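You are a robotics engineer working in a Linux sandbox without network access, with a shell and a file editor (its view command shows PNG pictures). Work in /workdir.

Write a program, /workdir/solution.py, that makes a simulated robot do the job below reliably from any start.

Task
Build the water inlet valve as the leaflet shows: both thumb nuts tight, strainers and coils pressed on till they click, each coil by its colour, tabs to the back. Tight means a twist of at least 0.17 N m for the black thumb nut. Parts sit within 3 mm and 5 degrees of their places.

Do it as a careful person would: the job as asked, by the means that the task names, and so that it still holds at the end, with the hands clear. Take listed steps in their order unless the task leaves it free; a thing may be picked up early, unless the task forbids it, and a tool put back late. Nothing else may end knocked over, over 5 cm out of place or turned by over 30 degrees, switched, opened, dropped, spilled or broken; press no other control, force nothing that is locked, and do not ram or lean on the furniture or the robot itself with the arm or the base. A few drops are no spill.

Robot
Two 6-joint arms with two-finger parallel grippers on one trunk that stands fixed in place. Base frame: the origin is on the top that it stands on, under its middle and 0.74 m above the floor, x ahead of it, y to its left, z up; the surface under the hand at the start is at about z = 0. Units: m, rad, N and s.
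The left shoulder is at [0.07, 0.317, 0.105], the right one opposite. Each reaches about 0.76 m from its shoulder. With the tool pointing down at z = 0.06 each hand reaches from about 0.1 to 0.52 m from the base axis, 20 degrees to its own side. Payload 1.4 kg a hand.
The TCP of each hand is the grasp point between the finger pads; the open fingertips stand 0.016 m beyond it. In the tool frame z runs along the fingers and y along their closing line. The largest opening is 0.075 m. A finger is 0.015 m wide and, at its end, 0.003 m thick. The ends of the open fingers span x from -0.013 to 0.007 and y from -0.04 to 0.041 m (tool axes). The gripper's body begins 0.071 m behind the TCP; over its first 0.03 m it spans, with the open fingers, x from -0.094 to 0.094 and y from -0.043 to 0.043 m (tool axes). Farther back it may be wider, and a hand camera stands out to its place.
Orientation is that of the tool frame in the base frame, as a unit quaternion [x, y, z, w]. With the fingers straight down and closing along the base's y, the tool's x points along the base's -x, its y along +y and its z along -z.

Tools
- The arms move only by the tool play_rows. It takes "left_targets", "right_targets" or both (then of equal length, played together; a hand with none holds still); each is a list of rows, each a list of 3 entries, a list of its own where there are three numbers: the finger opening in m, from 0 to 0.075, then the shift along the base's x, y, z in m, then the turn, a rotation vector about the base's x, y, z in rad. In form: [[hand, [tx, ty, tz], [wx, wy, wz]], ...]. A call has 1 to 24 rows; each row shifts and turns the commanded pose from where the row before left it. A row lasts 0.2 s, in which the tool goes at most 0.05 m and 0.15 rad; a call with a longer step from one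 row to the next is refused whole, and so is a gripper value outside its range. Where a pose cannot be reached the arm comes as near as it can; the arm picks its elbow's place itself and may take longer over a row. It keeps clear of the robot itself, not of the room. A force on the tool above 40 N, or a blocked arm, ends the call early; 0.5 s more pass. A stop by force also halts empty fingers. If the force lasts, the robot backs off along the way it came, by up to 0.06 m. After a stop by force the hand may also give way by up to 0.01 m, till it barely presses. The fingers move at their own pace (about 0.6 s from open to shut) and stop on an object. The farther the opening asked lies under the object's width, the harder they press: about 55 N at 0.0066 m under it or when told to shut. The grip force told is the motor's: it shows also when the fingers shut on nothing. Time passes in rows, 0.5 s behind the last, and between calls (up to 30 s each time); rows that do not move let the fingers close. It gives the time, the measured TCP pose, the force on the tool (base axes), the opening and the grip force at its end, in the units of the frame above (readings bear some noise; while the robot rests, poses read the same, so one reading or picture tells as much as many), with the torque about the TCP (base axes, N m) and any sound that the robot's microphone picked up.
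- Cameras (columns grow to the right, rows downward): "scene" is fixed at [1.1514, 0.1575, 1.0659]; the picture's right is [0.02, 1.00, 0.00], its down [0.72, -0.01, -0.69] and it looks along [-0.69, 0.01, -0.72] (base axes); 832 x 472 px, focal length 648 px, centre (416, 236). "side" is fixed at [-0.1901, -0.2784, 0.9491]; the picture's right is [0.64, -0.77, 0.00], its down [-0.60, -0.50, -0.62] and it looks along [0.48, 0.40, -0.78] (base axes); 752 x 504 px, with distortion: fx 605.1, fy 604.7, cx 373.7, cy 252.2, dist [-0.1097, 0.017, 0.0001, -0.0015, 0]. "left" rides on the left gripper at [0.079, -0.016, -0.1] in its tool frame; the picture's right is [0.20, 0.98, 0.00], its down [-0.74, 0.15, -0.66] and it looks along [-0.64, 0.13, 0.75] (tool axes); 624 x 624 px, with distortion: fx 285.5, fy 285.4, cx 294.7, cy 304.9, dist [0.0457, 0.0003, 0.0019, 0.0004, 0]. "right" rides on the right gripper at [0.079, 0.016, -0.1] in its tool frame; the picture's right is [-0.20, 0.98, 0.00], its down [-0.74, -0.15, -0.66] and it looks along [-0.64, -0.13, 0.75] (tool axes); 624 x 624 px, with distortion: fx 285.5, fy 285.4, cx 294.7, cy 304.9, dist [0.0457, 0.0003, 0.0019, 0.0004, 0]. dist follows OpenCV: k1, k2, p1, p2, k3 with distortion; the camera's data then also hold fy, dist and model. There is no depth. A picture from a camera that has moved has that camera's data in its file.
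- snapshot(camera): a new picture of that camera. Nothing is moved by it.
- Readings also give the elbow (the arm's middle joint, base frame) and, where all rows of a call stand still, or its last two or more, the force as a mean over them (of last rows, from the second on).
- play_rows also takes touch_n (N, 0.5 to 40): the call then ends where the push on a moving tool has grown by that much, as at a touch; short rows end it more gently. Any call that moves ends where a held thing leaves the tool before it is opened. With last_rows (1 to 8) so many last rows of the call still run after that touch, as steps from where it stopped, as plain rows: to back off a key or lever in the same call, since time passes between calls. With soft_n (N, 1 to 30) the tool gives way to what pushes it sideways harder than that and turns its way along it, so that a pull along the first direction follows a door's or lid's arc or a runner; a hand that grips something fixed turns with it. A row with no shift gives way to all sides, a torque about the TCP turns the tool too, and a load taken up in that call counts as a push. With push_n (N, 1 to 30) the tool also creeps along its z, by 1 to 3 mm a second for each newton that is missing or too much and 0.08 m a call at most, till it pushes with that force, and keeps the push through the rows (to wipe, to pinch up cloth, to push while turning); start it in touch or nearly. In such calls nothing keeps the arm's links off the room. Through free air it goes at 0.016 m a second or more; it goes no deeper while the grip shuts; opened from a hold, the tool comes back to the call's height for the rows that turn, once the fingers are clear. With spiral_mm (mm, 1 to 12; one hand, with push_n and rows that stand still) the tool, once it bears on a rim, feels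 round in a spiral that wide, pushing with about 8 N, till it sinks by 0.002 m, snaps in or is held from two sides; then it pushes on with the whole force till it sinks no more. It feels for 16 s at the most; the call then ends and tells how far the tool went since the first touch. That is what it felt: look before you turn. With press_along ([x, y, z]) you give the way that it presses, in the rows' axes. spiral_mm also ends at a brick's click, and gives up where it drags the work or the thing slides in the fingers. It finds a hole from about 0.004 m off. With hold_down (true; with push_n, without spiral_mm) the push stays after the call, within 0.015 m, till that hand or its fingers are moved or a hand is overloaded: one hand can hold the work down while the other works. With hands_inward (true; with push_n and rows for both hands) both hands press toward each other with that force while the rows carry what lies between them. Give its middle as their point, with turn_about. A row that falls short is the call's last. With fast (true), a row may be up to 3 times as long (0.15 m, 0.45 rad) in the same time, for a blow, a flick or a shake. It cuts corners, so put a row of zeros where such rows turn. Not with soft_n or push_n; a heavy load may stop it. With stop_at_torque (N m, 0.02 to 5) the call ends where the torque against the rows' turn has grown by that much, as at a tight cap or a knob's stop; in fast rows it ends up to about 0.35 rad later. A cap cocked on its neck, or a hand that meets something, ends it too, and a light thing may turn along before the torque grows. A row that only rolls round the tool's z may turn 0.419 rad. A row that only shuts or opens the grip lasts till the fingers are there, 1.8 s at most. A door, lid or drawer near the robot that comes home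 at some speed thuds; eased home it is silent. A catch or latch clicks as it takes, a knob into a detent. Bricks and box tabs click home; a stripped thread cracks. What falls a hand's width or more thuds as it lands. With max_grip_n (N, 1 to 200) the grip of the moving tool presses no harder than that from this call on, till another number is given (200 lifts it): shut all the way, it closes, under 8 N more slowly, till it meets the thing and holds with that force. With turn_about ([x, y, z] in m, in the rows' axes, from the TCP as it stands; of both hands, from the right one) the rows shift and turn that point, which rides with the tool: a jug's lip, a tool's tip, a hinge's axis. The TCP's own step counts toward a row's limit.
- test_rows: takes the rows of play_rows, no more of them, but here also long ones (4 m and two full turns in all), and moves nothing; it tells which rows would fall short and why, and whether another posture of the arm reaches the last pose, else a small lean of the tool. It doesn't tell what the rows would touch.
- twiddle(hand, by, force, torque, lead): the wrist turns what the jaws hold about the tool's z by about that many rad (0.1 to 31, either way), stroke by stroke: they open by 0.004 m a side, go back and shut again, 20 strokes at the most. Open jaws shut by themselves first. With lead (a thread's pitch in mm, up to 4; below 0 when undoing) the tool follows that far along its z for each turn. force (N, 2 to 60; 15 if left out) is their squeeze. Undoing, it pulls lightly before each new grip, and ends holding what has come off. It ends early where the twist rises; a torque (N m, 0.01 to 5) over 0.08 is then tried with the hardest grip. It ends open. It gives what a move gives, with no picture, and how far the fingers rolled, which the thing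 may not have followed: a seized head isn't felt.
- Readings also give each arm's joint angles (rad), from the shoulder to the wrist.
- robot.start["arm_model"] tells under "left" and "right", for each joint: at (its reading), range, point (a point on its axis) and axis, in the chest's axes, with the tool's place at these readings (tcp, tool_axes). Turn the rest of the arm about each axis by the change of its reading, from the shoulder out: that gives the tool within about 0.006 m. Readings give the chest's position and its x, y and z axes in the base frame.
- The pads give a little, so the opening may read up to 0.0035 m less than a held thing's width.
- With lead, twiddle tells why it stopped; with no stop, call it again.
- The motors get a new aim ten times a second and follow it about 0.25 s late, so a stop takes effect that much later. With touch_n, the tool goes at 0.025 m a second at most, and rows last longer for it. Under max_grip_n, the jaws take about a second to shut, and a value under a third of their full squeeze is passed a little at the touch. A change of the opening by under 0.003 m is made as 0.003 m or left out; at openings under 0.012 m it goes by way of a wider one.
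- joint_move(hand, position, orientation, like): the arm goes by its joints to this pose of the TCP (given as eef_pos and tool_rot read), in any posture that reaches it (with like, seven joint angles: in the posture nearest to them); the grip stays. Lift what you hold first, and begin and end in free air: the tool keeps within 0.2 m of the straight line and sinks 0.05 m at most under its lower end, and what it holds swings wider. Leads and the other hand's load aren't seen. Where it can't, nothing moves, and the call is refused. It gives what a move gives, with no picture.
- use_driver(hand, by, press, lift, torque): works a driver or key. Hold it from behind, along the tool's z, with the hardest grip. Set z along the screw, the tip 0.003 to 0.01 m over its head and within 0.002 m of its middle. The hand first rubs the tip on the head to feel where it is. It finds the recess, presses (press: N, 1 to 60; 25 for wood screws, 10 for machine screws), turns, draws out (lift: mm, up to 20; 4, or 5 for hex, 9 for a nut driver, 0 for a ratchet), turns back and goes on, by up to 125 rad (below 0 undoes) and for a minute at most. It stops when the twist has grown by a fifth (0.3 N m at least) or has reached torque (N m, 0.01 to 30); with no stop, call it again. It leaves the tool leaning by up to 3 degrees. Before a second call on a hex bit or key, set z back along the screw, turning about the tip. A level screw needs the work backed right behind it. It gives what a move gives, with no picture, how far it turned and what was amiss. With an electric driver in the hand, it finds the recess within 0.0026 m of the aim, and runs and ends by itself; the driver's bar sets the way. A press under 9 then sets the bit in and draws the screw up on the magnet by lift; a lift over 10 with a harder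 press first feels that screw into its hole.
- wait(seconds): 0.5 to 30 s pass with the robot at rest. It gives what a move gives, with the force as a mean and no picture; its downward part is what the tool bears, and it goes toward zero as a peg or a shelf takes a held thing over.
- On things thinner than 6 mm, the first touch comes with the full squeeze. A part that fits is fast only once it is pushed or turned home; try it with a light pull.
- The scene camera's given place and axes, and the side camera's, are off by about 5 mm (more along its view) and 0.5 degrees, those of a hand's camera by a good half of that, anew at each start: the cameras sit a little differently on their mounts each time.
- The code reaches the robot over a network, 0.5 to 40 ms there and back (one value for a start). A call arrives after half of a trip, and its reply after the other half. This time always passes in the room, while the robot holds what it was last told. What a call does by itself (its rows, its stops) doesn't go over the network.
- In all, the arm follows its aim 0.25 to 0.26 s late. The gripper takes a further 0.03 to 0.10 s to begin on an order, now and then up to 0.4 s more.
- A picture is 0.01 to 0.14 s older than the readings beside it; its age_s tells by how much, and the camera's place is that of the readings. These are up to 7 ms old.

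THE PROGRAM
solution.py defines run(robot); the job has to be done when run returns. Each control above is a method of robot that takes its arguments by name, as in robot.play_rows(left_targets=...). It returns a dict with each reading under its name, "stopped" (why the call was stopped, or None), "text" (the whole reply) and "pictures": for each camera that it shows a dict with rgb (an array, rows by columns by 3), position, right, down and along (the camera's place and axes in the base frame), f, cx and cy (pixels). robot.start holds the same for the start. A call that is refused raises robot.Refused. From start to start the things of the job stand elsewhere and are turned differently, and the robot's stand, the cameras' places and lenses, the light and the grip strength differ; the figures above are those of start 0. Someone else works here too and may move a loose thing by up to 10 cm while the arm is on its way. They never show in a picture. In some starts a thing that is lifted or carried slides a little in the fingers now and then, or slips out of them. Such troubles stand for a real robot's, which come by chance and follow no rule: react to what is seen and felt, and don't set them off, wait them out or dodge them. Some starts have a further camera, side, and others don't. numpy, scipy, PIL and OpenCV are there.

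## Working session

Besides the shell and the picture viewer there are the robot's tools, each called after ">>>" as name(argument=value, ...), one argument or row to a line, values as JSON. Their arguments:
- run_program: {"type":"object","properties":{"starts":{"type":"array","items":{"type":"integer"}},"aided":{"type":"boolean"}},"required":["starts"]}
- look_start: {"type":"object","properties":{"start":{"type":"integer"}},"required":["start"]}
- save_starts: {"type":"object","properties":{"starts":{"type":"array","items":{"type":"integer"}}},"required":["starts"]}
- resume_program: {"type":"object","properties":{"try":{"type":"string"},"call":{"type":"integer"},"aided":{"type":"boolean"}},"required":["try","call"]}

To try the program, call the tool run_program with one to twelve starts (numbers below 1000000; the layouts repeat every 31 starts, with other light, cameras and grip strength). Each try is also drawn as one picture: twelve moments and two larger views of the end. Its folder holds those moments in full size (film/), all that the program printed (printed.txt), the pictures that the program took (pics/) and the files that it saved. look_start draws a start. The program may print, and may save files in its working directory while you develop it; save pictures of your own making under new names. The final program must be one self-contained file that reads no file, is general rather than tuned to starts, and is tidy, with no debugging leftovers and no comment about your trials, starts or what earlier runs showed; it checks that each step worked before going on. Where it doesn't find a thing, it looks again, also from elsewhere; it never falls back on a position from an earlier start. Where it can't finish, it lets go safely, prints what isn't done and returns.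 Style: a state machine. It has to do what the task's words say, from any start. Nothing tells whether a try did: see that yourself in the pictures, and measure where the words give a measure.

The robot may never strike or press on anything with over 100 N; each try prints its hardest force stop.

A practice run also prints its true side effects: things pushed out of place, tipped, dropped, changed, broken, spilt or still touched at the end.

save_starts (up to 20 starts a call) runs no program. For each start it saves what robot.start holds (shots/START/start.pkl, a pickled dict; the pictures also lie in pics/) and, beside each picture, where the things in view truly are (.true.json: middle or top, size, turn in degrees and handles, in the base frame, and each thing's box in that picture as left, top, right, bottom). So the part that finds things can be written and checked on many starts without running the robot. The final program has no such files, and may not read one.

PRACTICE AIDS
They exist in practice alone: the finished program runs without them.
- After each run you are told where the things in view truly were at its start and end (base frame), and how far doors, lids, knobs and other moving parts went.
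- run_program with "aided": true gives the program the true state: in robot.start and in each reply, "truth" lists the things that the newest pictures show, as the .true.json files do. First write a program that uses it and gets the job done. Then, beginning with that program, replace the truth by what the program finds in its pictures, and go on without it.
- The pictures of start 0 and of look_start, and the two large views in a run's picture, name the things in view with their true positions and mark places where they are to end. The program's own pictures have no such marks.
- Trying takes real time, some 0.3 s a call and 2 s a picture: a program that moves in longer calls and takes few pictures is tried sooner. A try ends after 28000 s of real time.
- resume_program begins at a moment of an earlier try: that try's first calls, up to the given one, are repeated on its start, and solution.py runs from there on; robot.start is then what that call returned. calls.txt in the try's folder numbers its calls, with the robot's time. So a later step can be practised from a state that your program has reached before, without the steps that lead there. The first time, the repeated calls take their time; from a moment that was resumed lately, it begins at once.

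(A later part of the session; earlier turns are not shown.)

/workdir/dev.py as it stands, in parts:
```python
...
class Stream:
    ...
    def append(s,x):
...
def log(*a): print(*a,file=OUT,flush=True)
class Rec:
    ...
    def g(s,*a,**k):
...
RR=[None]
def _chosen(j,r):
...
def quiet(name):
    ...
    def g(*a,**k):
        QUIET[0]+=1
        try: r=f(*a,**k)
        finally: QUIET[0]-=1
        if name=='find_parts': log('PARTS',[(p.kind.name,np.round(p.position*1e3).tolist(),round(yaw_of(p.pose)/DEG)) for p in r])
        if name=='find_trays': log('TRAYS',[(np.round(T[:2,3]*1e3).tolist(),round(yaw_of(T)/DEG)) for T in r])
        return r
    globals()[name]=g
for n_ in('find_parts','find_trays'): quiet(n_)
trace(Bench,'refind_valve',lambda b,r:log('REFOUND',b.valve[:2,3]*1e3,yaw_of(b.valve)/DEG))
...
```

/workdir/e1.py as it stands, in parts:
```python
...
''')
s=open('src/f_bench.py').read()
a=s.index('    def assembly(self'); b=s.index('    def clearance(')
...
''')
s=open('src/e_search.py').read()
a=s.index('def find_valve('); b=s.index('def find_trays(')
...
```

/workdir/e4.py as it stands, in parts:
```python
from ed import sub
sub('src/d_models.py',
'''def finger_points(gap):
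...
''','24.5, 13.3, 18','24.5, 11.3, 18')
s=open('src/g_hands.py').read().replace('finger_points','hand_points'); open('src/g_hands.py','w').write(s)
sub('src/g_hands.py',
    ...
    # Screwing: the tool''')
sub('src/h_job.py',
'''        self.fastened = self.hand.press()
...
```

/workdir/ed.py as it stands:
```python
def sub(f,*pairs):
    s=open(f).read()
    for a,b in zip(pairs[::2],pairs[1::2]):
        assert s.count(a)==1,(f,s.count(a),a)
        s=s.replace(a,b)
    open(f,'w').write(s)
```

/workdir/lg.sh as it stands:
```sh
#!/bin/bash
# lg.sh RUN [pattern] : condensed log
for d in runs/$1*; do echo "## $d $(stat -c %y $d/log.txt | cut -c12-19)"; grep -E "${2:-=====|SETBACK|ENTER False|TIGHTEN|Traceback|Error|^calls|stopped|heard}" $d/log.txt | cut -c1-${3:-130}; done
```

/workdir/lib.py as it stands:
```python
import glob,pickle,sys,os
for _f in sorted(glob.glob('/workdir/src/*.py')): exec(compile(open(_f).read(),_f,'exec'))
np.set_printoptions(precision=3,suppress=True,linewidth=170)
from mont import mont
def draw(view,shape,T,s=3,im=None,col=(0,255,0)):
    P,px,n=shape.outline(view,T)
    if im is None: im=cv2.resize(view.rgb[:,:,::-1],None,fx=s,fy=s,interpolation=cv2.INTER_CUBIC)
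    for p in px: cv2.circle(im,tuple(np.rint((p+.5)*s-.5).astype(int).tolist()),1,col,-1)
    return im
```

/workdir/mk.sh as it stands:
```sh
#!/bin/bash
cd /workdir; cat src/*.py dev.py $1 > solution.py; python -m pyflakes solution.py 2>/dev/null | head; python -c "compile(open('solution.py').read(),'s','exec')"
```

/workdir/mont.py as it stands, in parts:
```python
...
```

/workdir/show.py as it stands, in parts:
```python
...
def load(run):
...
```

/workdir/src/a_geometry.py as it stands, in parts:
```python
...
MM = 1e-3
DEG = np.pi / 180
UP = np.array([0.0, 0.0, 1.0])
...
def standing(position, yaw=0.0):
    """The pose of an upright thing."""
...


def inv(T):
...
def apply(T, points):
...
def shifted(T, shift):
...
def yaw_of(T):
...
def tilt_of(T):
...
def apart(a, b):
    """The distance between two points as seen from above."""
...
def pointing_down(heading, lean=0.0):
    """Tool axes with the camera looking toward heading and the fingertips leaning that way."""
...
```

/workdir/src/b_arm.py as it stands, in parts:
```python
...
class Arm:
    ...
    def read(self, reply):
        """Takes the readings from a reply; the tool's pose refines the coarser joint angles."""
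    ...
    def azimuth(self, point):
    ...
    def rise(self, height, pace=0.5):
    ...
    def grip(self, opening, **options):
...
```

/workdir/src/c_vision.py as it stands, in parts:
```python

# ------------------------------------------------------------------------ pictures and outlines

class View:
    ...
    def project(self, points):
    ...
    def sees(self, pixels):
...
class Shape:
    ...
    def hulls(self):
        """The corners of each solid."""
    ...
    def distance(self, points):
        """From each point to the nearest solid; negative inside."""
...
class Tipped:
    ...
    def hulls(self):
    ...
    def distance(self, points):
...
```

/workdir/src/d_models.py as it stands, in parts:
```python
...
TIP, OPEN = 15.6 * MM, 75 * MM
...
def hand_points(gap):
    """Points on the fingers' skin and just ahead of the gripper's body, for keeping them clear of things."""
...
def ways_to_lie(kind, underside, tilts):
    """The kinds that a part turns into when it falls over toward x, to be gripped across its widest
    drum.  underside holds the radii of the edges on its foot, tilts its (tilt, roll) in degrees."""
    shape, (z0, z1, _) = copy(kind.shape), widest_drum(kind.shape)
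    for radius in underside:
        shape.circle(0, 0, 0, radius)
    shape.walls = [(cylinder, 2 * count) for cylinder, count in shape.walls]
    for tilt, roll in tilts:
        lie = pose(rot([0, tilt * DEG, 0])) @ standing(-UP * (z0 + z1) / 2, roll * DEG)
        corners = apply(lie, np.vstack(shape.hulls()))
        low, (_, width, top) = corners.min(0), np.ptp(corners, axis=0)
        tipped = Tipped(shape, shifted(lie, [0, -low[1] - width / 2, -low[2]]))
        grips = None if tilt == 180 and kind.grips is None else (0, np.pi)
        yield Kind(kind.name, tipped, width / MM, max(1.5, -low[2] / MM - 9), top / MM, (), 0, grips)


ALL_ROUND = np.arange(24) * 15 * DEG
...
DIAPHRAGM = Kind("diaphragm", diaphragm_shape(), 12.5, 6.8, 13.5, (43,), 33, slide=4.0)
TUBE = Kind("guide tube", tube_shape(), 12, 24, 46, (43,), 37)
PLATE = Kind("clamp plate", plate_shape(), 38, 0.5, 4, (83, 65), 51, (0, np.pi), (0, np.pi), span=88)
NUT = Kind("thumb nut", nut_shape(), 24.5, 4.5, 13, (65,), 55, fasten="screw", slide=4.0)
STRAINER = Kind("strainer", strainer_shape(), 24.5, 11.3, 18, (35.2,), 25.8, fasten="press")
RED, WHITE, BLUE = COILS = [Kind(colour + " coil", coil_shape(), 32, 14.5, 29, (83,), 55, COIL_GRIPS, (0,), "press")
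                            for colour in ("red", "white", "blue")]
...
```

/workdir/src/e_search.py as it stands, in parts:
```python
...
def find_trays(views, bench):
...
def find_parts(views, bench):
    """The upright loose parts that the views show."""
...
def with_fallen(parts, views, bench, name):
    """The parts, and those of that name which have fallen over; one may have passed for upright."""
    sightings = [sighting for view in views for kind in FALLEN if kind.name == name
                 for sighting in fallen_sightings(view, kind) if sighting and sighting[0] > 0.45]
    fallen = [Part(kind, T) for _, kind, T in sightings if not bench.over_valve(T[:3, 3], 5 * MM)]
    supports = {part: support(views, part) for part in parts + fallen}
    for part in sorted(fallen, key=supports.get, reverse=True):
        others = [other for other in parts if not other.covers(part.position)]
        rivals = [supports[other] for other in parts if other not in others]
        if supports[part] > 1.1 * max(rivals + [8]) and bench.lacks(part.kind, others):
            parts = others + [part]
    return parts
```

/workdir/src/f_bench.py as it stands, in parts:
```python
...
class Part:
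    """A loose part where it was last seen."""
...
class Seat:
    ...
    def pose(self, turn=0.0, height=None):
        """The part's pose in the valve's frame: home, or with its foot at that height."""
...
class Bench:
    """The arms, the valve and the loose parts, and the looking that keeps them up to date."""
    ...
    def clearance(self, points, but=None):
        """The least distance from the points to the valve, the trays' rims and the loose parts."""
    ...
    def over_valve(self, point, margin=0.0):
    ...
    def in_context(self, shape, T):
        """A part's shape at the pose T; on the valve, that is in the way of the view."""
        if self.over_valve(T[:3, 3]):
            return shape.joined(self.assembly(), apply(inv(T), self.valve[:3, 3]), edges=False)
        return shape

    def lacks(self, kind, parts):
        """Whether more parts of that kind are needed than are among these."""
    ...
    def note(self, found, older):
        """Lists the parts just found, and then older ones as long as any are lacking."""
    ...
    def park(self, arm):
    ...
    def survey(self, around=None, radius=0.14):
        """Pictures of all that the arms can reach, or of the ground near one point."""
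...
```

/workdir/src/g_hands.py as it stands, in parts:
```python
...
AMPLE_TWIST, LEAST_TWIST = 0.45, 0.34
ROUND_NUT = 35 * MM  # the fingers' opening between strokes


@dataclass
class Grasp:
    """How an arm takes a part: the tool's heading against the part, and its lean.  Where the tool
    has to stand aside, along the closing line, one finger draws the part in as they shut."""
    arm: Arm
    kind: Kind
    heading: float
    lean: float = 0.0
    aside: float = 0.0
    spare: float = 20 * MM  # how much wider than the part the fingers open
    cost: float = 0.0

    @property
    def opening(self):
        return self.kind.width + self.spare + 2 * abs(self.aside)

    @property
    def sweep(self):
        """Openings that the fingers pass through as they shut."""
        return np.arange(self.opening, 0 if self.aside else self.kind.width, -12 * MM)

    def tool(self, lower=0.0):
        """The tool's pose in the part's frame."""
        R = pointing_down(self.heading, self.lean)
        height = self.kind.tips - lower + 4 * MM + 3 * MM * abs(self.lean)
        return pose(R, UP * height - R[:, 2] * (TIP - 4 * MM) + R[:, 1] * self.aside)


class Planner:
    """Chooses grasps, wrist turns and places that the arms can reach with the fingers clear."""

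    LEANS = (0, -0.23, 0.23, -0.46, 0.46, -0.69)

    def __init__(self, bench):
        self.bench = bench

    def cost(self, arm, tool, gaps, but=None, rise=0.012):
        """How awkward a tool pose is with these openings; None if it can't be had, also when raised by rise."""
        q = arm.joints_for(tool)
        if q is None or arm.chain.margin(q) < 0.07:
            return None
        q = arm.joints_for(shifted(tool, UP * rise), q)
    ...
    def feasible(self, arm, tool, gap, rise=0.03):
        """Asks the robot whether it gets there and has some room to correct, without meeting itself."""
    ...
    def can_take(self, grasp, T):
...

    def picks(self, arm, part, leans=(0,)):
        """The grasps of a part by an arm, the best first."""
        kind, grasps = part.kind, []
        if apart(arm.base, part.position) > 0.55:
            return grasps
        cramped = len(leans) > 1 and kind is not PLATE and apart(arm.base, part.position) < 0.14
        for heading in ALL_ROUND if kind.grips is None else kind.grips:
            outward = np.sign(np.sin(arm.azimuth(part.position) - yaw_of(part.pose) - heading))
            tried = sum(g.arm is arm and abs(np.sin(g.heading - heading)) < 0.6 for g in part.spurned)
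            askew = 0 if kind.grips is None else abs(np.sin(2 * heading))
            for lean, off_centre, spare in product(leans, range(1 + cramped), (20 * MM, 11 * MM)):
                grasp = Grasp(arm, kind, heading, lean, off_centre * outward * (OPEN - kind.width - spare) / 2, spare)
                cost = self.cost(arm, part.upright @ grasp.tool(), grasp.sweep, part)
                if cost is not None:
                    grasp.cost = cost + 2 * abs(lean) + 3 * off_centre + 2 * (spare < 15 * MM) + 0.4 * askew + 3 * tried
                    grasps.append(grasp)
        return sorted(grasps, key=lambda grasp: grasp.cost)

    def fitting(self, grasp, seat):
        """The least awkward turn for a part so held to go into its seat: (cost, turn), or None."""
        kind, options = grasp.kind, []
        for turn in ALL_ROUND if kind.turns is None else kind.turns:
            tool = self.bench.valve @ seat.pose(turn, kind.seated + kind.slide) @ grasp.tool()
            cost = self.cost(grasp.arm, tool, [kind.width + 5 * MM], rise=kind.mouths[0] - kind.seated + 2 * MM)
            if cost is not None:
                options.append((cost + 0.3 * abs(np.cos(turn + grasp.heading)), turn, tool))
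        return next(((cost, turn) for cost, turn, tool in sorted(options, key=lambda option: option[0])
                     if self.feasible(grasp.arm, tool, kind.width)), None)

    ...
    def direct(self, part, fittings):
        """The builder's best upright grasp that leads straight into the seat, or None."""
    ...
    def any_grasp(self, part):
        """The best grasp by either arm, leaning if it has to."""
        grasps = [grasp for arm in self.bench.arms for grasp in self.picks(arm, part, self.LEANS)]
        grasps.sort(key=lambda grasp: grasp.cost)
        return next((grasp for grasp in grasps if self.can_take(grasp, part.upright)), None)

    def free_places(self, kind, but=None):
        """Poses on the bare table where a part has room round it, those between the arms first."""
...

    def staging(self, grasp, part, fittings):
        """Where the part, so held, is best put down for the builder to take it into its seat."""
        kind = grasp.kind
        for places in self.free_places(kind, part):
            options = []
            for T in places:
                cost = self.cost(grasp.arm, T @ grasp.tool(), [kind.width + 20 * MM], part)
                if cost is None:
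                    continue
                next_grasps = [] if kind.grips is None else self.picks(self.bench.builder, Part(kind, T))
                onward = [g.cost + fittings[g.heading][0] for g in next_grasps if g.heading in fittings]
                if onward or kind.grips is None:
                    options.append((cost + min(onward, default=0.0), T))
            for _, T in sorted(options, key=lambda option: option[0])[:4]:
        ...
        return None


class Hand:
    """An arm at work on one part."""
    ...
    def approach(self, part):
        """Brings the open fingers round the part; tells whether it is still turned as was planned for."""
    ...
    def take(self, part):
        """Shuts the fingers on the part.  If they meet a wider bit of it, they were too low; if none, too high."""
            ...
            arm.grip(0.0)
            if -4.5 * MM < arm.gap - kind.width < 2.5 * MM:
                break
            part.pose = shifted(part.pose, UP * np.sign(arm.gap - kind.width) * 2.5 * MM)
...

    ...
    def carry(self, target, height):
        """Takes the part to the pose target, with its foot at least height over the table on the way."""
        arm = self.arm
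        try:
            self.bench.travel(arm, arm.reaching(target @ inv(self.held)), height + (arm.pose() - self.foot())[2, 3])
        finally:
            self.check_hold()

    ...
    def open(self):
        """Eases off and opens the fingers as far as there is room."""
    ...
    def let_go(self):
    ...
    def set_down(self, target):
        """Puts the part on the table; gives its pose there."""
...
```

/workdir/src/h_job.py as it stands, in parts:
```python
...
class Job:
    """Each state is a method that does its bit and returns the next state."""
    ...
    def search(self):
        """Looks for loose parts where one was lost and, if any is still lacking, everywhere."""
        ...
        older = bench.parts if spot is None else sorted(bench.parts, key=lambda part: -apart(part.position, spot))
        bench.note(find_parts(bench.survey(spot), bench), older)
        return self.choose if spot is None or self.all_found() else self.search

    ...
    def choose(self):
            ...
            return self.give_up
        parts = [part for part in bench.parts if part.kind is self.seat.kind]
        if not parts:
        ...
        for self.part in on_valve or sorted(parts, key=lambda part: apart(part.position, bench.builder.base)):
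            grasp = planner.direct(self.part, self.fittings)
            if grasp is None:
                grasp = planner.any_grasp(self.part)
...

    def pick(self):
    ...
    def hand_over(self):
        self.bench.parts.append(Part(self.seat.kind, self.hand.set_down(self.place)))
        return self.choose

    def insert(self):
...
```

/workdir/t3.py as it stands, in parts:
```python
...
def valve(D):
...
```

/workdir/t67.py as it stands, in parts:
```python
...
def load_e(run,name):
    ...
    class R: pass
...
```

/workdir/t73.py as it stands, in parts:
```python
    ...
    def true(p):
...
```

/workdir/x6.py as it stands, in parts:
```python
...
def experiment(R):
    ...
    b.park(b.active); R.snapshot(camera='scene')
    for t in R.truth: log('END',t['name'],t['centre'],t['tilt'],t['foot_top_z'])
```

```bash
cd /workdir && python - <<'EOF'
from ed import sub
sub('src/e_search.py','max(rivals + [8])','max(rivals + [11])')
sub('src/g_hands.py','''ROUND_NUT = 35 * MM  # the fingers' opening between strokes
''','''ROUND_NUT = 35 * MM  # the fingers' opening between strokes
LEANS = (0, -0.23, 0.23, -0.46, 0.46, -0.69)
RIGHTING_LEANS = LEANS + (0.69, -0.6, 0.6)
''','''        return pose(R, UP * height - R[:, 2] * (TIP - 4 * MM) + R[:, 1] * self.aside)
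''','''        return pose(R, UP * height - R[:, 2] * (TIP - 4 * MM) + R[:, 1] * self.aside)

    def righted(self):
        """The least tilt that leaning the tool over leaves a fallen part with, and that lean."""
        part = (inv(self.tool()) @ self.kind.shape.lie)[:3, :3]
        return min((tilt_of(pointing_down(0, lean) @ part), lean) for lean in RIGHTING_LEANS)
''','''    LEANS = (0, -0.23, 0.23, -0.46, 0.46, -0.69)

''','','''                    grasp.cost = cost + 2 * abs(lean) + 3 * off_centre + 2 * (spare < 15 * MM) + 0.4 * askew + 3 * tried
''','''                    cost += 12 * max(0.25, grasp.righted()[0]) if kind.fallen else 2 * abs(lean)
                    grasp.cost = cost + 3 * off_centre + 2 * (spare < 15 * MM) + 0.4 * askew + 3 * tried
''','''        grasps = [grasp for arm in self.bench.arms for grasp in self.picks(arm, part, self.LEANS)]
''','''        leans = RIGHTING_LEANS if part.kind.fallen else LEANS
        grasps = [grasp for arm in self.bench.arms for grasp in self.picks(arm, part, leans)]
''','''    def staging(self, grasp, part, fittings):
        """Where the part, so held, is best put down for the builder to take it into its seat."""
        kind = grasp.kind
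''','''    def righting(self, grasp, part):
        """Where a fallen part is set down with the tool leaning the other way.  If that is not
        enough to stand it up, the arm can do the same once more there."""
        lean = grasp.righted()[1]
        for places in self.free_places(grasp.kind, part):
            for T in places:
                tools = [T @ replace(grasp, lean=way * lean).tool() for way in (1, -1)]
                if (all(self.cost(grasp.arm, tool, [OPEN], part, 0.035) is not None for tool in tools)
                        and self.bench.clearance(apply(tools[0], hand_points(OPEN)), part) > 10 * MM
                        and all(self.feasible(grasp.arm, tool, OPEN) for tool in tools)):
                    return tools[0] @ inv(grasp.tool())
        return None

    def staging(self, grasp, part, fittings):
        """Where the part, so held, is best put down for the builder to take it into its seat."""
        kind = grasp.kind
        if kind.fallen:
            return self.righting(grasp, part)
''','''            if -4.5 * MM < arm.gap - kind.width < 2.5 * MM:
''','''            if abs(arm.gap + MM - kind.width) < (kind.width / 2 if kind.fallen else 3.5 * MM):
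''','''        arm = self.arm
        self.carry(shifted(target, UP * 25 * MM), 0.1)
''','''        arm = self.arm
        target = shifted(target, -UP * apply(target, np.vstack(self.kind.shape.hulls()))[:, 2].min())
        self.carry(shifted(target, UP * 25 * MM), 0.1)
''')
sub('src/h_job.py','''        bench.note(find_parts(bench.survey(spot), bench), older)
''','''        views = bench.survey(spot)
        if spot is None:
            bench.trays = find_trays(views, bench)
        bench.note(with_fallen(find_parts(views, bench), views, bench, self.seat.kind.name), older)
''','''if part.kind is self.seat.kind]''','''if part.kind.name == self.seat.kind.name]''',
'''            grasp = planner.direct(self.part, self.fittings)
''','''            grasp = None if self.part.kind.fallen else planner.direct(self.part, self.fittings)
''','''        self.bench.parts.append(Part(self.seat.kind, self.hand.set_down(self.place)))
        return self.choose
''','''        """A fallen part that is let go settles by itself, so it has to be looked for."""
        placed = self.hand.set_down(self.place)
        if self.hand.kind.fallen:
            self.hand, self.spot = None, placed[:3, 3]
            return self.search
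        self.bench.parts.append(Part(self.seat.kind, placed))
        return self.choose
''')
sub('src/f_bench.py','''        if self.over_valve(T[:3, 3]):
''','''        if self.over_valve(T[:3, 3]) and isinstance(shape, Shape):
''')
sub('dev.py',"""        if name=='find_trays'""","""        if name=='with_fallen': log('FALLEN',[(p.kind.name,round(tilt_of(p.kind.shape.lie)/DEG),np.round(p.position*1e3).tolist(),round(yaw_of(p.pose)/DEG)) for p in r if p.kind.fallen],'TRUE',[(t['name'],t['tilt'],t['centre']) for t in RR[0].truth if t['name']==a[3]])
        if name=='find_trays'""","('find_parts','find_trays')","('find_parts','find_trays','with_fallen')")
EOF
cat > t74.py <<'EOF'
__name__='x'; exec(open('/workdir/t67.py').read())
import time
Planner.feasible=lambda *a,**k:True
for run in sorted(glob.glob('runs/'+sys.argv[1])):
    b,views,tr=load_e(run[5:],'after'); b.seats[9].done=run[5:8]=='025'; b.trays=find_trays(views,b)
    parts=find_parts(views,b); pl=Planner(b)
    for a in tr:
        if a['tilt']>20 and 'leaf' not in a['name']:
            c=np.array(a['centre']); vs=sorted(views,key=lambda v:apart(v.camera[:3,3],c)+(not v.sees(v.project(c))))[:2]
            b.parts=with_fallen(parts,vs,b,a['name'])
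            for p in b.parts:
                if p.kind.fallen:
                    t0=time.time(); g=pl.any_grasp(p); T=g and pl.staging(g,p,{})
                    print(run,a['name'],a['tilt'],p.position,round(yaw_of(p.pose)/DEG),g and (g.arm.side,round(g.heading/DEG),g.lean,round(g.cost,1),round(g.righted()[0]/DEG),g.righted()[1]),None if T is None else (T[:3,3],round(yaw_of(T)/DEG)),'%.0fs'%(time.time()-t0),flush=True)
EOF
python t74.py '025*'
```

```text
runs/025_start14 diaphragm 134 [0.178 0.536 0.001] -158 None None 0s
runs/025_start18 guide tube 106 [0.382 0.532 0.004] 4 ('left', 0, 0, np.float64(14.3), 66, 0.69) (array([0.144, 0.036, 0.005]), -150) 1s
runs/025_start18 strainer 62 [0.386 0.473 0.003] -152 ('left', 180, 0.46, np.float64(3.0), 1, -0.6) (array([ 0.157, -0.016,  0.005]), 30) 0s
runs/025_start20 strainer 180 [0.331 0.456 0.004] 0 ('left', 345, 0.69, np.float64(21.8), 101, -0.69) (array([0.135, 0.045, 0.006]), -120) 2s
runs/025_start21 white coil 90 [ 0.298 -0.118  0.001] 85 ('left', 180, 0.6, np.float64(5.4), 16, -0.69) (array([0.141, 0.026, 0.009]), 30) 0s
runs/025_start27 strainer 62 [0.369 0.223 0.002] 164 ('left', 180, 0.23, np.float64(3.0), 9, -0.69) (array([ 0.157, -0.058,  0.005]), 15) 1s
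runs/025_start50 guide tube 106 [0.391 0.346 0.001] 8 ('left', 0, -0.23, np.float64(12.3), 53, 0.69) (array([0.159, 0.06 , 0.006]), 0) 0s
runs/025_start50 guide tube 106 [0.387 0.165 0.002] -25 None None 0s
runs/025_start50 guide tube 106 [0.389 0.339 0.002] 8 ('left', 0, -0.23, np.float64(12.2), 53, 0.69) (array([0.159, 0.06 , 0.006]), 0) 0s
runs/025_start50 strainer 180 [0.266 0.317 0.004] 0 ('left', 0, 0.69, np.float64(21.2), 101, -0.69) (array([0.117, 0.042, 0.006]), -165) 2s
```

```bash
cd /workdir && python - <<'EOF'
from ed import sub
s=open('src/g_hands.py').read()
a=s.index('    def picks(self'); b=s.index('    def fitting(self')
s=s[:a]+'''    def picks(self, arm, part, leans=(0,)):
        """The grasps of a part by an arm, the best first."""
        kind, grasps = part.kind, []
        if apart(arm.base, part.position) > 0.55:
            return grasps
        cramped = len(leans) > 1 and kind is not PLATE and apart(arm.base, part.position) < 0.14
        for heading, lean, off_centre, spare, shallow in product(
                ALL_ROUND if kind.grips is None else kind.grips, leans, range(1 + cramped), (20 * MM, 11 * MM),
                range(1 + kind.fallen)):
            outward = np.sign(np.sin(arm.azimuth(part.position) - yaw_of(part.pose) - heading))
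            aside = off_centre * outward * (OPEN - kind.width - spare) / 2
            grasp = Grasp(arm, kind, heading, lean, aside, spare, shallow * 6 * MM)
            cost = self.cost(arm, part.upright @ grasp.tool(), grasp.sweep, part) if grasp.gets_round() else None
            if cost is not None:
                tried = sum(g.arm is arm and abs(np.sin(g.heading - heading)) < 0.6 for g in part.spurned)
                grasp.cost = cost + grasp.risk() + 3 * tried
                grasps.append(grasp)
        return sorted(grasps, key=lambda grasp: grasp.cost)

'''+s[b:]
open('src/g_hands.py','w').write(s)
sub('src/g_hands.py','''    cost: float = 0.0

    @property
    def opening''','''    shallow: float = 0.0    # how much higher than usual they stay
    cost: float = 0.0

    @property
    def opening''','height = self.kind.tips - lower +','height = self.kind.tips + self.shallow - lower +',
'''    def righted(self):''','''    def gets_round(self):
        """Whether the open fingers clear the part itself."""
        points = apply(self.tool(), hand_points(self.opening))
        return not self.kind.fallen or self.kind.shape.distance(points).min() > 4 * MM

    def risk(self):
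        if self.kind.fallen:
            risk = 12 * max(0.25, self.righted()[0]) + 25 * min(0.5, abs(np.sin(self.heading))) * bool(self.kind.grips)
        else:
            risk = 2 * abs(self.lean) + 0.4 * abs(np.sin(2 * self.heading)) * bool(self.kind.grips)
        return risk + 3 * bool(self.aside) + 2 * (self.spare < 15 * MM) + 3 * bool(self.shallow)

    def righted(self):''','(kind.width / 2 if kind.fallen','(0.6 * kind.width if kind.fallen')
sub('src/d_models.py',"grips = None if tilt == 180 and kind.grips is None else (0, np.pi)","grips = None if tilt == 180 and kind.grips is None else tuple(ALL_ROUND)")
EOF
python t74.py '025*'
```

```text
runs/025_start14 diaphragm 134 [0.178 0.536 0.001] -158 ('left', 180, 0.69, np.float64(18.5), 55, -0.69) (array([0.143, 0.028, 0.012]), 30) 3s
runs/025_start18 guide tube 106 [0.382 0.532 0.004] 4 ('left', 0, 0, np.float64(14.3), 66, 0.69) (array([0.144, 0.036, 0.005]), -150) 2s
runs/025_start18 strainer 62 [0.386 0.473 0.003] -152 ('left', 180, 0.46, np.float64(3.0), 1, -0.6) (array([ 0.157, -0.016,  0.005]), 30) 2s
runs/025_start20 strainer 180 [0.331 0.456 0.004] 0 ('left', 345, 0.69, np.float64(21.8), 101, -0.69) (array([0.135, 0.045, 0.006]), -120) 3s
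runs/025_start21 white coil 90 [ 0.298 -0.118  0.001] 85 ('left', 180, 0.6, np.float64(5.4), 16, -0.69) (array([0.141, 0.026, 0.009]), 30) 5s
runs/025_start27 strainer 62 [0.369 0.223 0.002] 164 ('left', 180, 0.23, np.float64(3.0), 9, -0.69) (array([ 0.157, -0.058,  0.005]), 15) 3s
runs/025_start50 guide tube 106 [0.391 0.346 0.001] 8 ('left', 0, -0.23, np.float64(12.3), 53, 0.69) (array([0.159, 0.06 , 0.006]), 0) 2s
runs/025_start50 guide tube 106 [0.387 0.165 0.002] -25 ('left', 0, 0.46, np.float64(26.4), 93, 0.69) (array([0.174, 0.061, 0.001]), 15) 2s
runs/025_start50 guide tube 106 [0.389 0.339 0.002] 8 ('left', 0, -0.23, np.float64(12.2), 53, 0.69) (array([0.159, 0.06 , 0.006]), 0) 2s
runs/025_start50 strainer 180 [0.266 0.317 0.004] 0 ('left', 0, 0.69, np.float64(21.2), 101, -0.69) (array([0.117, 0.042, 0.006]), -165) 4s
```

```bash
cd /workdir && cat > x7.py <<'EOF'
exec_head=None
def save_views(name,views,b):
    pickle.dump([dict(fn='find_parts',pic=0,done=[s.done for s in b.seats],valve=b.valve,trays=b.trays,arms=[{k:v for k,v in a.__dict__.items() if k not in('robot','chain')} for a in b.arms],builder=b.builder.side,views=[dict(v.info,camera=v.camera,tool=v.tool,hidden=cv2.imencode('.png',v.hidden)[1]) for v in views])],open(name+'.pkl','wb'))
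_pic=Bench.picture; LAST=[None]; _app=Stream.append
def _append(s,x): LAST[0]=x; _app(s,x)
Stream.append=_append
def picture(b,arm):
    v=_pic(b,arm); v.info=dict(pic=NPIC[0],raw=LAST[0][2]['pictures'][arm.side],gap=arm.gap,truth=RR[0].truth,side=arm.side); return v
Bench.picture=picture
_wf=with_fallen
def with_fallen(parts,views,b,name):
    save_views('s%03d_%s'%(NPIC[0],name.replace(' ','_')),views,b); r=_wf(parts,views,b,name)
    log('TRUTH',sorted({(t['tilt'],tuple(t['centre'])) for v in views for t in v.info['truth'] if t['name']==name}))
    return r
def experiment(R):
    j=Job(R); s=j.wake
    while s not in (j.choose,j.search): s=s()
    b=j.bench; pl=j.planner; rng=np.random.default_rng(int(abs(b.valve[0,3])*1e6))
    for kind in (RED,NUT,DIAPHRAGM,WHITE,TUBE,STRAINER,BLUE):
        if time.time()-T0>2400: break
        j.seat=next(s for s in b.seats if s.kind is kind)
        gs=sorted([(g.cost,i,g,p) for p in b.parts if p.kind is kind for a in b.arms for i,g in enumerate(pl.picks(a,p,(.6,-.6))) if not g.aside],key=lambda e:e[0])
        e=next((e for e in gs if pl.can_take(e[2],e[3].upright)),None)
        if e is None: continue
        g,part=e[2:]; h=Hand(b,g); a=h.arm; g.righted=lambda g=g:(0,-np.sign(g.lean)*.69)
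        try:
            T=pl.righting(g,part); h.approach(part); h.take(part); b.parts.remove(part); a.rise(.025)
            h.carry(shifted(T,UP*rng.uniform(.025,.07)+[.03,0,0]),.1); a.grip(OPEN); log('DROPPED',kind.name,'call',R.n)
        except Setback as e: log('SKIP',e); h.let_go()
        j.spot=a.pose()[:3,3]
        for attempt in range(5):
            if j.search()==j.search: log('NOT FOUND'); j.spot=a.pose()[:3,3] if 0 else T[:3,3]; j.search()
            fallen=[p for p in b.parts if p.kind.fallen and p.kind.name==kind.name]
            if not fallen: break
            j.part=fallen[0]; g=pl.any_grasp(j.part); j.place=g and pl.staging(g,j.part,{})
            if j.place is None: log('NO WAY',g); break
            j.hand=Hand(b,g); _chosen(j,0); log('RIGHTING',np.round(g.righted(),2),g.shallow); T=j.place
            try:
                s=j.pick()
                if s==j.hand_over: s()
                else: log('TURNED'); j.spot=j.part.position
            except Setback: j.spot=j.hand.arm.pose()[:3,3]; j.hand.let_go()
        while b.lacks(kind,b.parts): b.parts.append(Part(kind,standing([0,2,0]))); log('LOST')
    b.park(b.active); R.snapshot(camera='scene')
    for t in R.truth:
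        if t['tilt']>10: log('END',t['name'],t['centre'],t['tilt'],t['foot_top_z'])
EOF
./mk.sh x7.py; cp -r src ds/src_026; df -h . | tail -1
```

```text
/dev/vda        252G  2.8G   79G   4% /
```

>>> run_program(
  starts=[22,24,28,46],
  aided=true,
)

```text
start 22: the program ran to its end; ended at 313 s after 217 calls; force stops 0; side effects: none; picture: runs/026_start22/film.png
truly, at the start (base frame, m): valve body middle [0.337, 0.205, 0.033], turned 27.0 degrees; diaphragm middle [0.1, 0.484, 0.007], turned -49.0 degrees; guide tube middle [0.326, 0.53, 0.027], turned -90.0 degrees; diaphragm middle [0.256, 0.531, 0.011], turned -20.0 degrees; guide tube middle [0.326, 0.46, 0.027], turned -90.0 degrees; diaphragm middle [0.256, 0.39, 0.011], turned -90.0 degrees; guide tube middle [0.326, 0.39, 0.027], turned -90.0 degrees; clamp plate middle [0.354, -0.1, 0.018], turned -90.0 degrees; black thumb nut middle [0.421, -0.04, 0.011], turned -90.0 degrees; strainer middle [0.396, 0.475, 0.013], turned -90.0 degrees; black thumb nut middle [0.421, -0.12, 0.011], turned -90.0 degrees; strainer middle [0.396, 0.405, 0.013], turned -90.0 degrees; red coil middle [0.267, -0.119, 0.019], turned 164.0 degrees; white coil middle [0.22, -0.197, 0.019], turned 21.0 degrees; blue coil middle [0.26, -0.028, 0.019], turned -90.0 degrees; valve leaflet middle [0.58, 0.18, 0.133], turned -90.0 degrees
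truly, at the end (base frame, m): valve body middle [0.337, 0.205, 0.033], turned 27.0 degrees; diaphragm middle [0.1, 0.484, 0.007], turned -49.0 degrees; guide tube middle [0.326, 0.53, 0.027], turned -90.0 degrees; diaphragm middle [0.256, 0.531, 0.011], turned -20.0 degrees; guide tube middle [0.326, 0.46, 0.027], turned -90.0 degrees; diaphragm middle [0.256, 0.39, 0.011], turned -90.0 degrees; guide tube middle [0.326, 0.39, 0.027], turned -90.0 degrees; clamp plate middle [0.354, -0.1, 0.018], turned -90.0 degrees; black thumb nut middle [0.421, -0.04, 0.011], turned -90.0 degrees; strainer middle [0.396, 0.475, 0.013], turned -90.0 degrees; black thumb nut middle [0.421, -0.12, 0.011], turned -90.0 degrees; strainer middle [0.396, 0.405, 0.013], turned -90.0 degrees; red coil middle [0.165, 0.113, 0.015], turned 168.0 degrees; white coil middle [0.22, -0.197, 0.019], turned 21.0 degrees; blue coil middle [0.259, -0.028, 0.019], turned -90.0 degrees; seal tray middle [0.334, 0.46, 0.007], turned -90.0 degrees
.5, 1, 1))
  File "solution.py", line 2260, in fit
    name=next((k.name for k in KINDS if k.shape is shape),'valve' if len(shape.points)>300 else 'other')
                                                                         ^^^^^^^^^^^^
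AttributeError: 'Tipped' object has no attribute 'points'

start 24: the program ran to its end; ended at 335 s after 204 calls; force stops 0; side effects: valve nut is still touched; picture: runs/026_start24/film.png
truly, at the start (base frame, m): valve body middle [0.302, 0.181, 0.033], turned -171.0 degrees; diaphragm middle [0.075, 0.449, 0.007], turned -133.0 degrees; guide tube middle [0.326, 0.53, 0.027], turned -90.0 degrees; diaphragm middle [0.224, 0.449, 0.011], turned 54.0 degrees; guide tube middle [0.326, 0.46, 0.027], turned -90.0 degrees; diaphragm middle [0.256, 0.39, 0.011], turned -90.0 degrees; guide tube middle [0.326, 0.39, 0.027], turned -90.0 degrees; clamp plate middle [0.354, -0.1, 0.018], turned -90.0 degrees; black thumb nut middle [0.421, -0.04, 0.011], turned -90.0 degrees; strainer middle [0.396, 0.475, 0.013], turned -90.0 degrees; black thumb nut middle [0.421, -0.12, 0.011], turned -90.0 degrees; strainer middle [0.396, 0.405, 0.013], turned -90.0 degrees; red coil middle [0.239, -0.105, 0.019], turned -97.0 degrees; white coil middle [0.27, -0.207, 0.019], turned -94.0 degrees; blue coil middle [0.26, -0.028, 0.019], turned -90.0 degrees; coil tray middle [0.334, -0.1, 0.008], turned -90.0 degrees
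truly, at the end (base frame, m): valve body middle [0.302, 0.181, 0.033], turned -171.0 degrees; diaphragm middle [0.075, 0.449, 0.007], turned -133.0 degrees; guide tube middle [0.326, 0.53, 0.027], turned -90.0 degrees; diaphragm middle [0.224, 0.449, 0.011], turned 54.0 degrees; guide tube middle [0.326, 0.46, 0.027], turned -90.0 degrees; diaphragm middle [0.256, 0.39, 0.011], turned -90.0 degrees; guide tube middle [0.326, 0.39, 0.027], turned -90.0 degrees; clamp plate middle [0.354, -0.1, 0.018], turned -90.0 degrees; black thumb nut middle [0.421, -0.04, 0.011], turned -90.0 degrees; strainer middle [0.396, 0.475, 0.013], turned -90.0 degrees; black thumb nut middle [0.419, -0.121, 0.03], turned -90.0 degrees; strainer middle [0.396, 0.405, 0.013], turned -90.0 degrees; red coil middle [0.103, -0.073, 0.015], turned 158.0 degrees; white coil middle [0.27, -0.207, 0.019], turned -94.0 degrees; blue coil middle [0.259, -0.028, 0.019], turned -90.0 degrees; coil tray middle [0.334, -0.1, 0.008], turned -90.0 degrees
rm(.025,.07)+[.03,0,0]),.1); a.grip(OPEN); log('DROPPED',kind.name,'call',R.n)
            ~~~~~~~^^^^^^^^^^^^^^^^^^^^^^^^^^^^^^^^^^^^^^
  File "solution.py", line 63, in shifted
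    return pose(T[:3, :3], T[:3, 3] + shift)
                ~^^^^^^^^
TypeError: 'NoneType' object is not subscriptable

start 28: the program ran to its end; ended at 401 s after 213 calls; force stops 0; side effects: valve nut is still touched; picture: runs/026_start28/film.png
truly, at the start (base frame, m): valve body middle [0.288, 0.21, 0.033], turned 176.0 degrees; diaphragm middle [0.141, 0.449, 0.007], turned 119.0 degrees; guide tube middle [0.326, 0.53, 0.027], turned -90.0 degrees; diaphragm middle [0.176, 0.627, 0.007], turned -169.0 degrees; guide tube middle [0.326, 0.46, 0.027], turned -90.0 degrees; diaphragm middle [0.256, 0.39, 0.011], turned -90.0 degrees; guide tube middle [0.326, 0.39, 0.027], turned -90.0 degrees; clamp plate middle [0.354, -0.1, 0.018], turned -90.0 degrees; black thumb nut middle [0.421, -0.04, 0.011], turned -90.0 degrees; strainer middle [0.396, 0.475, 0.013], turned -90.0 degrees; black thumb nut middle [0.421, -0.12, 0.011], turned -90.0 degrees; strainer middle [0.396, 0.405, 0.013], turned -90.0 degrees; red coil middle [0.26, -0.1, 0.019], turned -90.0 degrees; white coil middle [0.251, -0.163, 0.019], turned 95.0 degrees; blue coil middle [0.26, -0.028, 0.019], turned -90.0 degrees; valve leaflet middle [0.592, 0.205, 0.133], turned -91.0 degrees
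truly, at the end (base frame, m): valve body middle [0.288, 0.21, 0.033], turned 176.0 degrees; diaphragm middle [0.141, 0.449, 0.007], turned 119.0 degrees; guide tube middle [0.326, 0.53, 0.027], turned -90.0 degrees; diaphragm middle [0.176, 0.627, 0.007], turned -169.0 degrees; guide tube middle [0.326, 0.46, 0.027], turned -90.0 degrees; diaphragm middle [0.256, 0.39, 0.011], turned -90.0 degrees; guide tube middle [0.326, 0.39, 0.027], turned -90.0 degrees; clamp plate middle [0.354, -0.1, 0.018], turned -90.0 degrees; black thumb nut middle [0.421, -0.04, 0.011], turned -90.0 degrees; strainer middle [0.396, 0.475, 0.013], turned -90.0 degrees; black thumb nut middle [0.421, -0.12, 0.03], turned -90.0 degrees; strainer middle [0.396, 0.405, 0.013], turned -90.0 degrees; red coil middle [0.215, 0.052, 0.019], turned -19.0 degrees; white coil middle [0.251, -0.163, 0.019], turned 95.0 degrees; blue coil middle [0.26, -0.028, 0.019], turned -90.0 degrees; coil tray middle [0.334, -0.1, 0.008], turned -90.0 degrees
rm(.025,.07)+[.03,0,0]),.1); a.grip(OPEN); log('DROPPED',kind.name,'call',R.n)
            ~~~~~~~^^^^^^^^^^^^^^^^^^^^^^^^^^^^^^^^^^^^^^
  File "solution.py", line 63, in shifted
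    return pose(T[:3, :3], T[:3, 3] + shift)
                ~^^^^^^^^
TypeError: 'NoneType' object is not subscriptable

start 46: the program ran to its end; ended at 552 s after 300 calls; force stops 0; side effects: valve strainer is still touched; picture: runs/026_start46/film.png
truly, at the start (base frame, m): valve body middle [0.239, -0.077, 0.033], turned -23.0 degrees; diaphragm middle [0.201, 0.254, 0.011], turned -110.0 degrees; guide tube middle [0.276, 0.28, 0.027], turned -90.0 degrees; diaphragm middle [0.013, 0.169, 0.007], turned -59.0 degrees; guide tube middle [0.276, 0.21, 0.027], turned -90.0 degrees; diaphragm middle [0.206, 0.14, 0.011], turned -90.0 degrees; guide tube middle [0.276, 0.14, 0.027], turned -90.0 degrees; clamp plate middle [0.304, -0.35, 0.018], turned -90.0 degrees; black thumb nut middle [0.371, -0.29, 0.011], turned -90.0 degrees; strainer middle [0.346, 0.225, 0.013], turned -90.0 degrees; black thumb nut middle [0.371, -0.37, 0.011], turned -90.0 degrees; strainer middle [0.346, 0.155, 0.013], turned -90.0 degrees; red coil middle [0.21, -0.35, 0.019], turned -90.0 degrees; white coil middle [0.169, -0.453, 0.02], turned 35.0 degrees; blue coil middle [0.21, -0.278, 0.019], turned -90.0 degrees; coil tray middle [0.284, -0.35, 0.008], turned -90.0 degrees
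truly, at the end (base frame, m): valve body middle [0.239, -0.077, 0.033], turned -23.0 degrees; diaphragm middle [0.201, 0.254, 0.011], turned -109.0 degrees; guide tube middle [0.276, 0.28, 0.027], turned -90.0 degrees; diaphragm middle [0.013, 0.169, 0.007], turned -59.0 degrees; guide tube middle [0.276, 0.21, 0.027], turned -90.0 degrees; diaphragm middle [0.398, 0.006, 0.007], turned 146.0 degrees; guide tube middle [0.282, 0.064, 0.012], turned -70.0 degrees; clamp plate middle [0.304, -0.35, 0.018], turned -90.0 degrees; black thumb nut middle [0.379, -0.049, 0.007], turned -16.0 degrees; strainer middle [0.345, 0.226, 0.035], turned -90.0 degrees; black thumb nut middle [0.371, -0.37, 0.011], turned -90.0 degrees; strainer middle [0.346, 0.155, 0.013], turned -90.0 degrees; red coil middle [0.226, -0.429, 0.019], turned -84.0 degrees; white coil middle [0.169, -0.453, 0.019], turned 35.0 degrees; blue coil middle [0.21, -0.278, 0.019], turned -90.0 degrees; seal tray middle [0.284, 0.21, 0.007], turned -90.0 degrees
rm(.025,.07)+[.03,0,0]),.1); a.grip(OPEN); log('DROPPED',kind.name,'call',R.n)
            ~~~~~~~^^^^^^^^^^^^^^^^^^^^^^^^^^^^^^^^^^^^^^
  File "solution.py", line 63, in shifted
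    return pose(T[:3, :3], T[:3, 3] + shift)
                ~^^^^^^^^
TypeError: 'NoneType' object is not subscriptable
```

```bash
cd /workdir && ./lg.sh 026 "=====|SETBACK|DROPPED|TRUTH|FALLEN|RIGHTING|TAKEN|LOWER|NO|LOST|TURNED|SKIP|stopped|heard|SLID" 200; python - <<'EOF'
from show import load
import collections,re
for run in ('026_start24','026_start46'):
    REC,FITS,S=load(run)
    t=[r[2]['text'] for r in REC if r[0]=='test_rows' and 'fall short' in r[2]['text']]
    print(len(t))
    for x in t[-3:]: print(x[:500])
EOF
```

```text
## runs/026_start22 06:57:08
 TAKEN gap 0.0312 held [11.44 -0.3  28.21] tilt 0.7
DROPPED red coil call 193
FALLEN [('red coil', 90, [165.0, 114.0, 2.0], -102)] TRUE [('red coil', 90, [0.165, 0.113, 0.015])]
TRUTH [(90, (0.165, 0.113, 0.015))]
===== red coil at -46 mm call 213 t 274.1 wall 317 right part [165.14 113.82   2.19] heading 180 lean 0.69 cost 3.01 place (array([ 117.31, -100.  ]), 180)
RIGHTING [ 0.19 -0.69] 0.0
SETBACK in pick: 'Tipped' object has no attribute 'points' [call 217 pic 36] Traceback (most recent call last):
## runs/026_start24 06:57:34
 TAKEN gap 0.031 held [11.43 -0.03 28.28] tilt 0.7
DROPPED red coil call 168
FALLEN [] TRUE [('red coil', 0, [0.103, -0.073, 0.015])]
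TRUTH [(0, (0.103, -0.073, 0.015))]
 TAKEN gap 0.0232 held [ 5.24  0.05 19.64] tilt 0.2
    h.carry(shifted(T,UP*rng.uniform(.025,.07)+[.03,0,0]),.1); a.grip(OPEN); log('DROPPED',kind.name,'call',R.n)
## runs/026_start28 06:58:49
 TAKEN gap 0.0309 held [11.13  0.04 27.99] tilt 0.8
DROPPED red coil call 153
FALLEN [] TRUE [('red coil', 49, [0.215, 0.052, 0.019])]
TRUTH [(49, (0.215, 0.052, 0.019))]
NOT FOUND
FALLEN [] TRUE [('red coil', 49, [0.215, 0.052, 0.019])]
TRUTH [(49, (0.215, 0.052, 0.019))]
LOST
 TAKEN gap 0.0231 held [ 5.79  0.   20.12] tilt 0.1
    h.carry(shifted(T,UP*rng.uniform(.025,.07)+[.03,0,0]),.1); a.grip(OPEN); log('DROPPED',kind.name,'call',R.n)
## runs/026_start46 07:01:19
SKIP the red coil is no longer where it was
FALLEN [] TRUE [('red coil', 0, [0.226, -0.429, 0.019])]
TRUTH [(0, (0.226, -0.429, 0.019))]
 TAKEN gap 0.0236 held [ 5.69  0.02 19.84] tilt 0.3
   [166 t=280.8] play_rows {} stopped in row 21 (right hand): the arm was blocked (forearm on something outside); the commanded pose is now the measured one ['the right forearm leant on something, up 
SKIP the right arm was stopped on its way
   [168 t=282.4] play_rows {} None ['heard: thud', 'stops so far: 1']
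FALLEN [('thumb nut', 180, [379.0, -45.0, 3.0], 0)] TRUE []
TRUTH []
NO WAY Grasp(arm=<<run_path>.Arm object at 0x7f1f79ec6510>, kind=Kind(name='thumb nut', shape=Tipped(shape=<<run_path>.Shape object at 0x7f1f798d5400>, lie=array([[-1.  ,  0.  ,  0.  , -0.  ],
 TAKEN gap 0.0102 held [ 6.52  0.1  22.65] tilt 0.7
   [205 t=362.1] play_rows {} stopped in row 7 (right hand): the arm was blocked (forearm on something outside); the commanded pose is now the measured one ['the right forearm leant on something, up t
SKIP the right arm was stopped on its way
FALLEN [] TRUE [('diaphragm', 0, [0.201, 0.254, 0.011]), ('diaphragm', 0, [0.013, 0.169, 0.007]), ('diaphragm', 0, [0.398, 0.006, 0.007])]
TRUTH [(0, (0.013, 0.169, 0.007)), (0, (0.201, 0.254, 0.011)), (0, (0.398, 0.006, 0.007))]
SETBACK in take: the fingers did not get round the white coil [call 232 pic 42] 
SKIP the fingers did not get round the white coil
FALLEN [] TRUE [('white coil', 3, [0.169, -0.453, 0.019])]
TRUTH [(3, (0.169, -0.453, 0.019))]
 TAKEN gap 0.0108 held [17.39 -0.09 36.57] tilt 0.5
DROPPED guide tube call 267
FALLEN [('guide tube', 106, [266.0, 58.0, 2.0], 30)] TRUE [('guide tube', 0, [0.276, 0.28, 0.027]), ('guide tube', 0, [0.276, 0.21, 0.027]), ('guide tube', 106, [0.282, 0.064, 0.012])]
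TRUTH [(0, (0.276, 0.21, 0.027)), (0, (0.276, 0.28, 0.027)), (106, (0.282, 0.064, 0.012))]
NO WAY Grasp(arm=<<run_path>.Arm object at 0x7f1f79ec6510>, kind=Kind(name='guide tube', shape=Tipped(shape=<<run_path>.Shape object at 0x7f1f79ebe550>, lie=array([[-0.28,  0.  ,  0.96, -0.01],
 TAKEN gap 0.0232 held [ 9.84 -0.02 24.87] tilt 0.8
    h.carry(shifted(T,UP*rng.uniform(.025,.07)+[.03,0,0]),.1); a.grip(OPEN); log('DROPPED',kind.name,'call',R.n)
22
right hand would fall short: row 11, 12, 13, 14, 15, 16 (row 11: the arm would meet the robot's body; short by 0.034 m and 0.017 rad; another posture of the arm reaches the last pose)
right hand would fall short: row 8, 9, 10, 11, 12, 13, 14, 15 (row 8: the arm would meet the robot's body; short by 0.004 m and 0.017 rad; another posture of the arm reaches the last pose)
right hand would fall short: row 7, 8, 9, 10, 11, 12, 13, 14, 15, 16, 17 (row 7: the arm would meet the robot's body; short by 0.005 m and 0.07 rad; no clear posture reaches the last pose from here; it does with the tool turned by [-0.035, 0.244, -0.105] rad about the base axes)
9
left hand would fall short: row 8, 9, 10, 11, 12, 13, 14, 15, 16, 17, 18 (row 8: the arm would meet the robot's body; short by 0.016 m and 0.052 rad; no clear posture reaches the last pose from here; it does with the tool turned by [-0.401, -0.087, -0.332] rad about the base axes)
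left hand would fall short: row 11, 13, 14, 15 (row 11: the arm would meet the robot's body; short by 0.01 m and 0.0 rad; another posture of the arm reaches the last pose)
left hand would fall short: row 9, 10, 11, 12, 13, 14, 15, 16, 17, 18, 19 (row 9: the arm would meet the robot's body; short by 0.016 m and 0.087 rad; no clear posture reaches the last pose from here; it does with the tool turned by [-0.367, 0.367, -0.07] rad about the base axes)
```

```bash
cd /workdir && cat > t75.py <<'EOF'
exec(open('/workdir/lib.py').read())
import json
from scipy.spatial import ConvexHull
seen=set()
for s in range(31):
    for f in glob.glob(f'shots/{s}/pics/*scene.true.json')+glob.glob(f'shots/{s}/*scene.true.json'):
        d=json.load(open(f)); d=d if isinstance(d,list) else d.get('things',d)
        for t in d:
            if 'leaf' in t['name']: print(s,t.get('centre',t.get('middle')),t['size'],t.get('yaw'),end=' | ')
print()
rng=np.random.default_rng(0)
for name,nb in (('tabs',3),('block',1)):
    sh=RED.shape; a=np.arange(180)*np.pi/90
    P=np.vstack([np.c_[.016*np.cos(a),.016*np.sin(a),z+0*a] for z in (0,.029)]+[np.array(np.meshgrid(*b.T)).reshape(3,-1).T for b in sh.boxes[:nb]])-[0,.0015,.0147]
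    res={}
    for k in range(300):
        u=rng.normal(size=3); u/=np.linalg.norm(u)
        for step in np.geomspace(.03,.001,300):
            c=u+step*rng.normal(size=(40,3)); c/=np.linalg.norm(c,axis=1)[:,None]; h=-(c@P.T).min(1); u=c[h.argmin()]
        key=(round(np.arccos(u[2])/DEG/3)*3,round(np.arctan2(u[1],-u[0])/DEG/10)*10 if abs(u[2])<.99 else 0); res[key]=res.get(key,0)+1
    print(name,sorted(res.items(),key=lambda e:-e[1])[:10])
EOF
python t75.py; grep -h "forearm" runs/026_start46/log.txt | cut -c1-420
```

```text
1 [0.587, 0.201, 0.133] [0.42, 0.193, 0.265] -91.0 | 22 [0.58, 0.18, 0.133] [0.42, 0.193, 0.265] -90.0 | 28 [0.592, 0.205, 0.133] [0.42, 0.193, 0.265] -91.0 | 
tabs [((90, -160), 104), ((90, -20), 72), ((180, 0), 67), ((0, 0), 50), ((48, -90), 6), ((90, 0), 1)]
block [((90, -20), 81), ((90, -160), 78), ((180, 0), 64), ((0, 0), 53), ((90, -90), 13), ((51, -90), 8), ((90, 10), 1), ((90, 0), 1), ((90, 180), 1)]
   [166 t=280.8] play_rows {} stopped in row 21 (right hand): the arm was blocked (forearm on something outside); the commanded pose is now the measured one ['the right forearm leant on something, up to 12 N', 'stops so far: 1', 'stopped in row 21 (right hand): the arm was blocked (forearm on something outside); the commanded pose is now the measured one']
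   [205 t=362.1] play_rows {} stopped in row 7 (right hand): the arm was blocked (forearm on something outside); the commanded pose is now the measured one ['the right forearm leant on something, up to 16 N', 'stops so far: 2', 'stopped in row 7 (right hand): the arm was blocked (forearm on something outside); the commanded pose is now the measured one']
```

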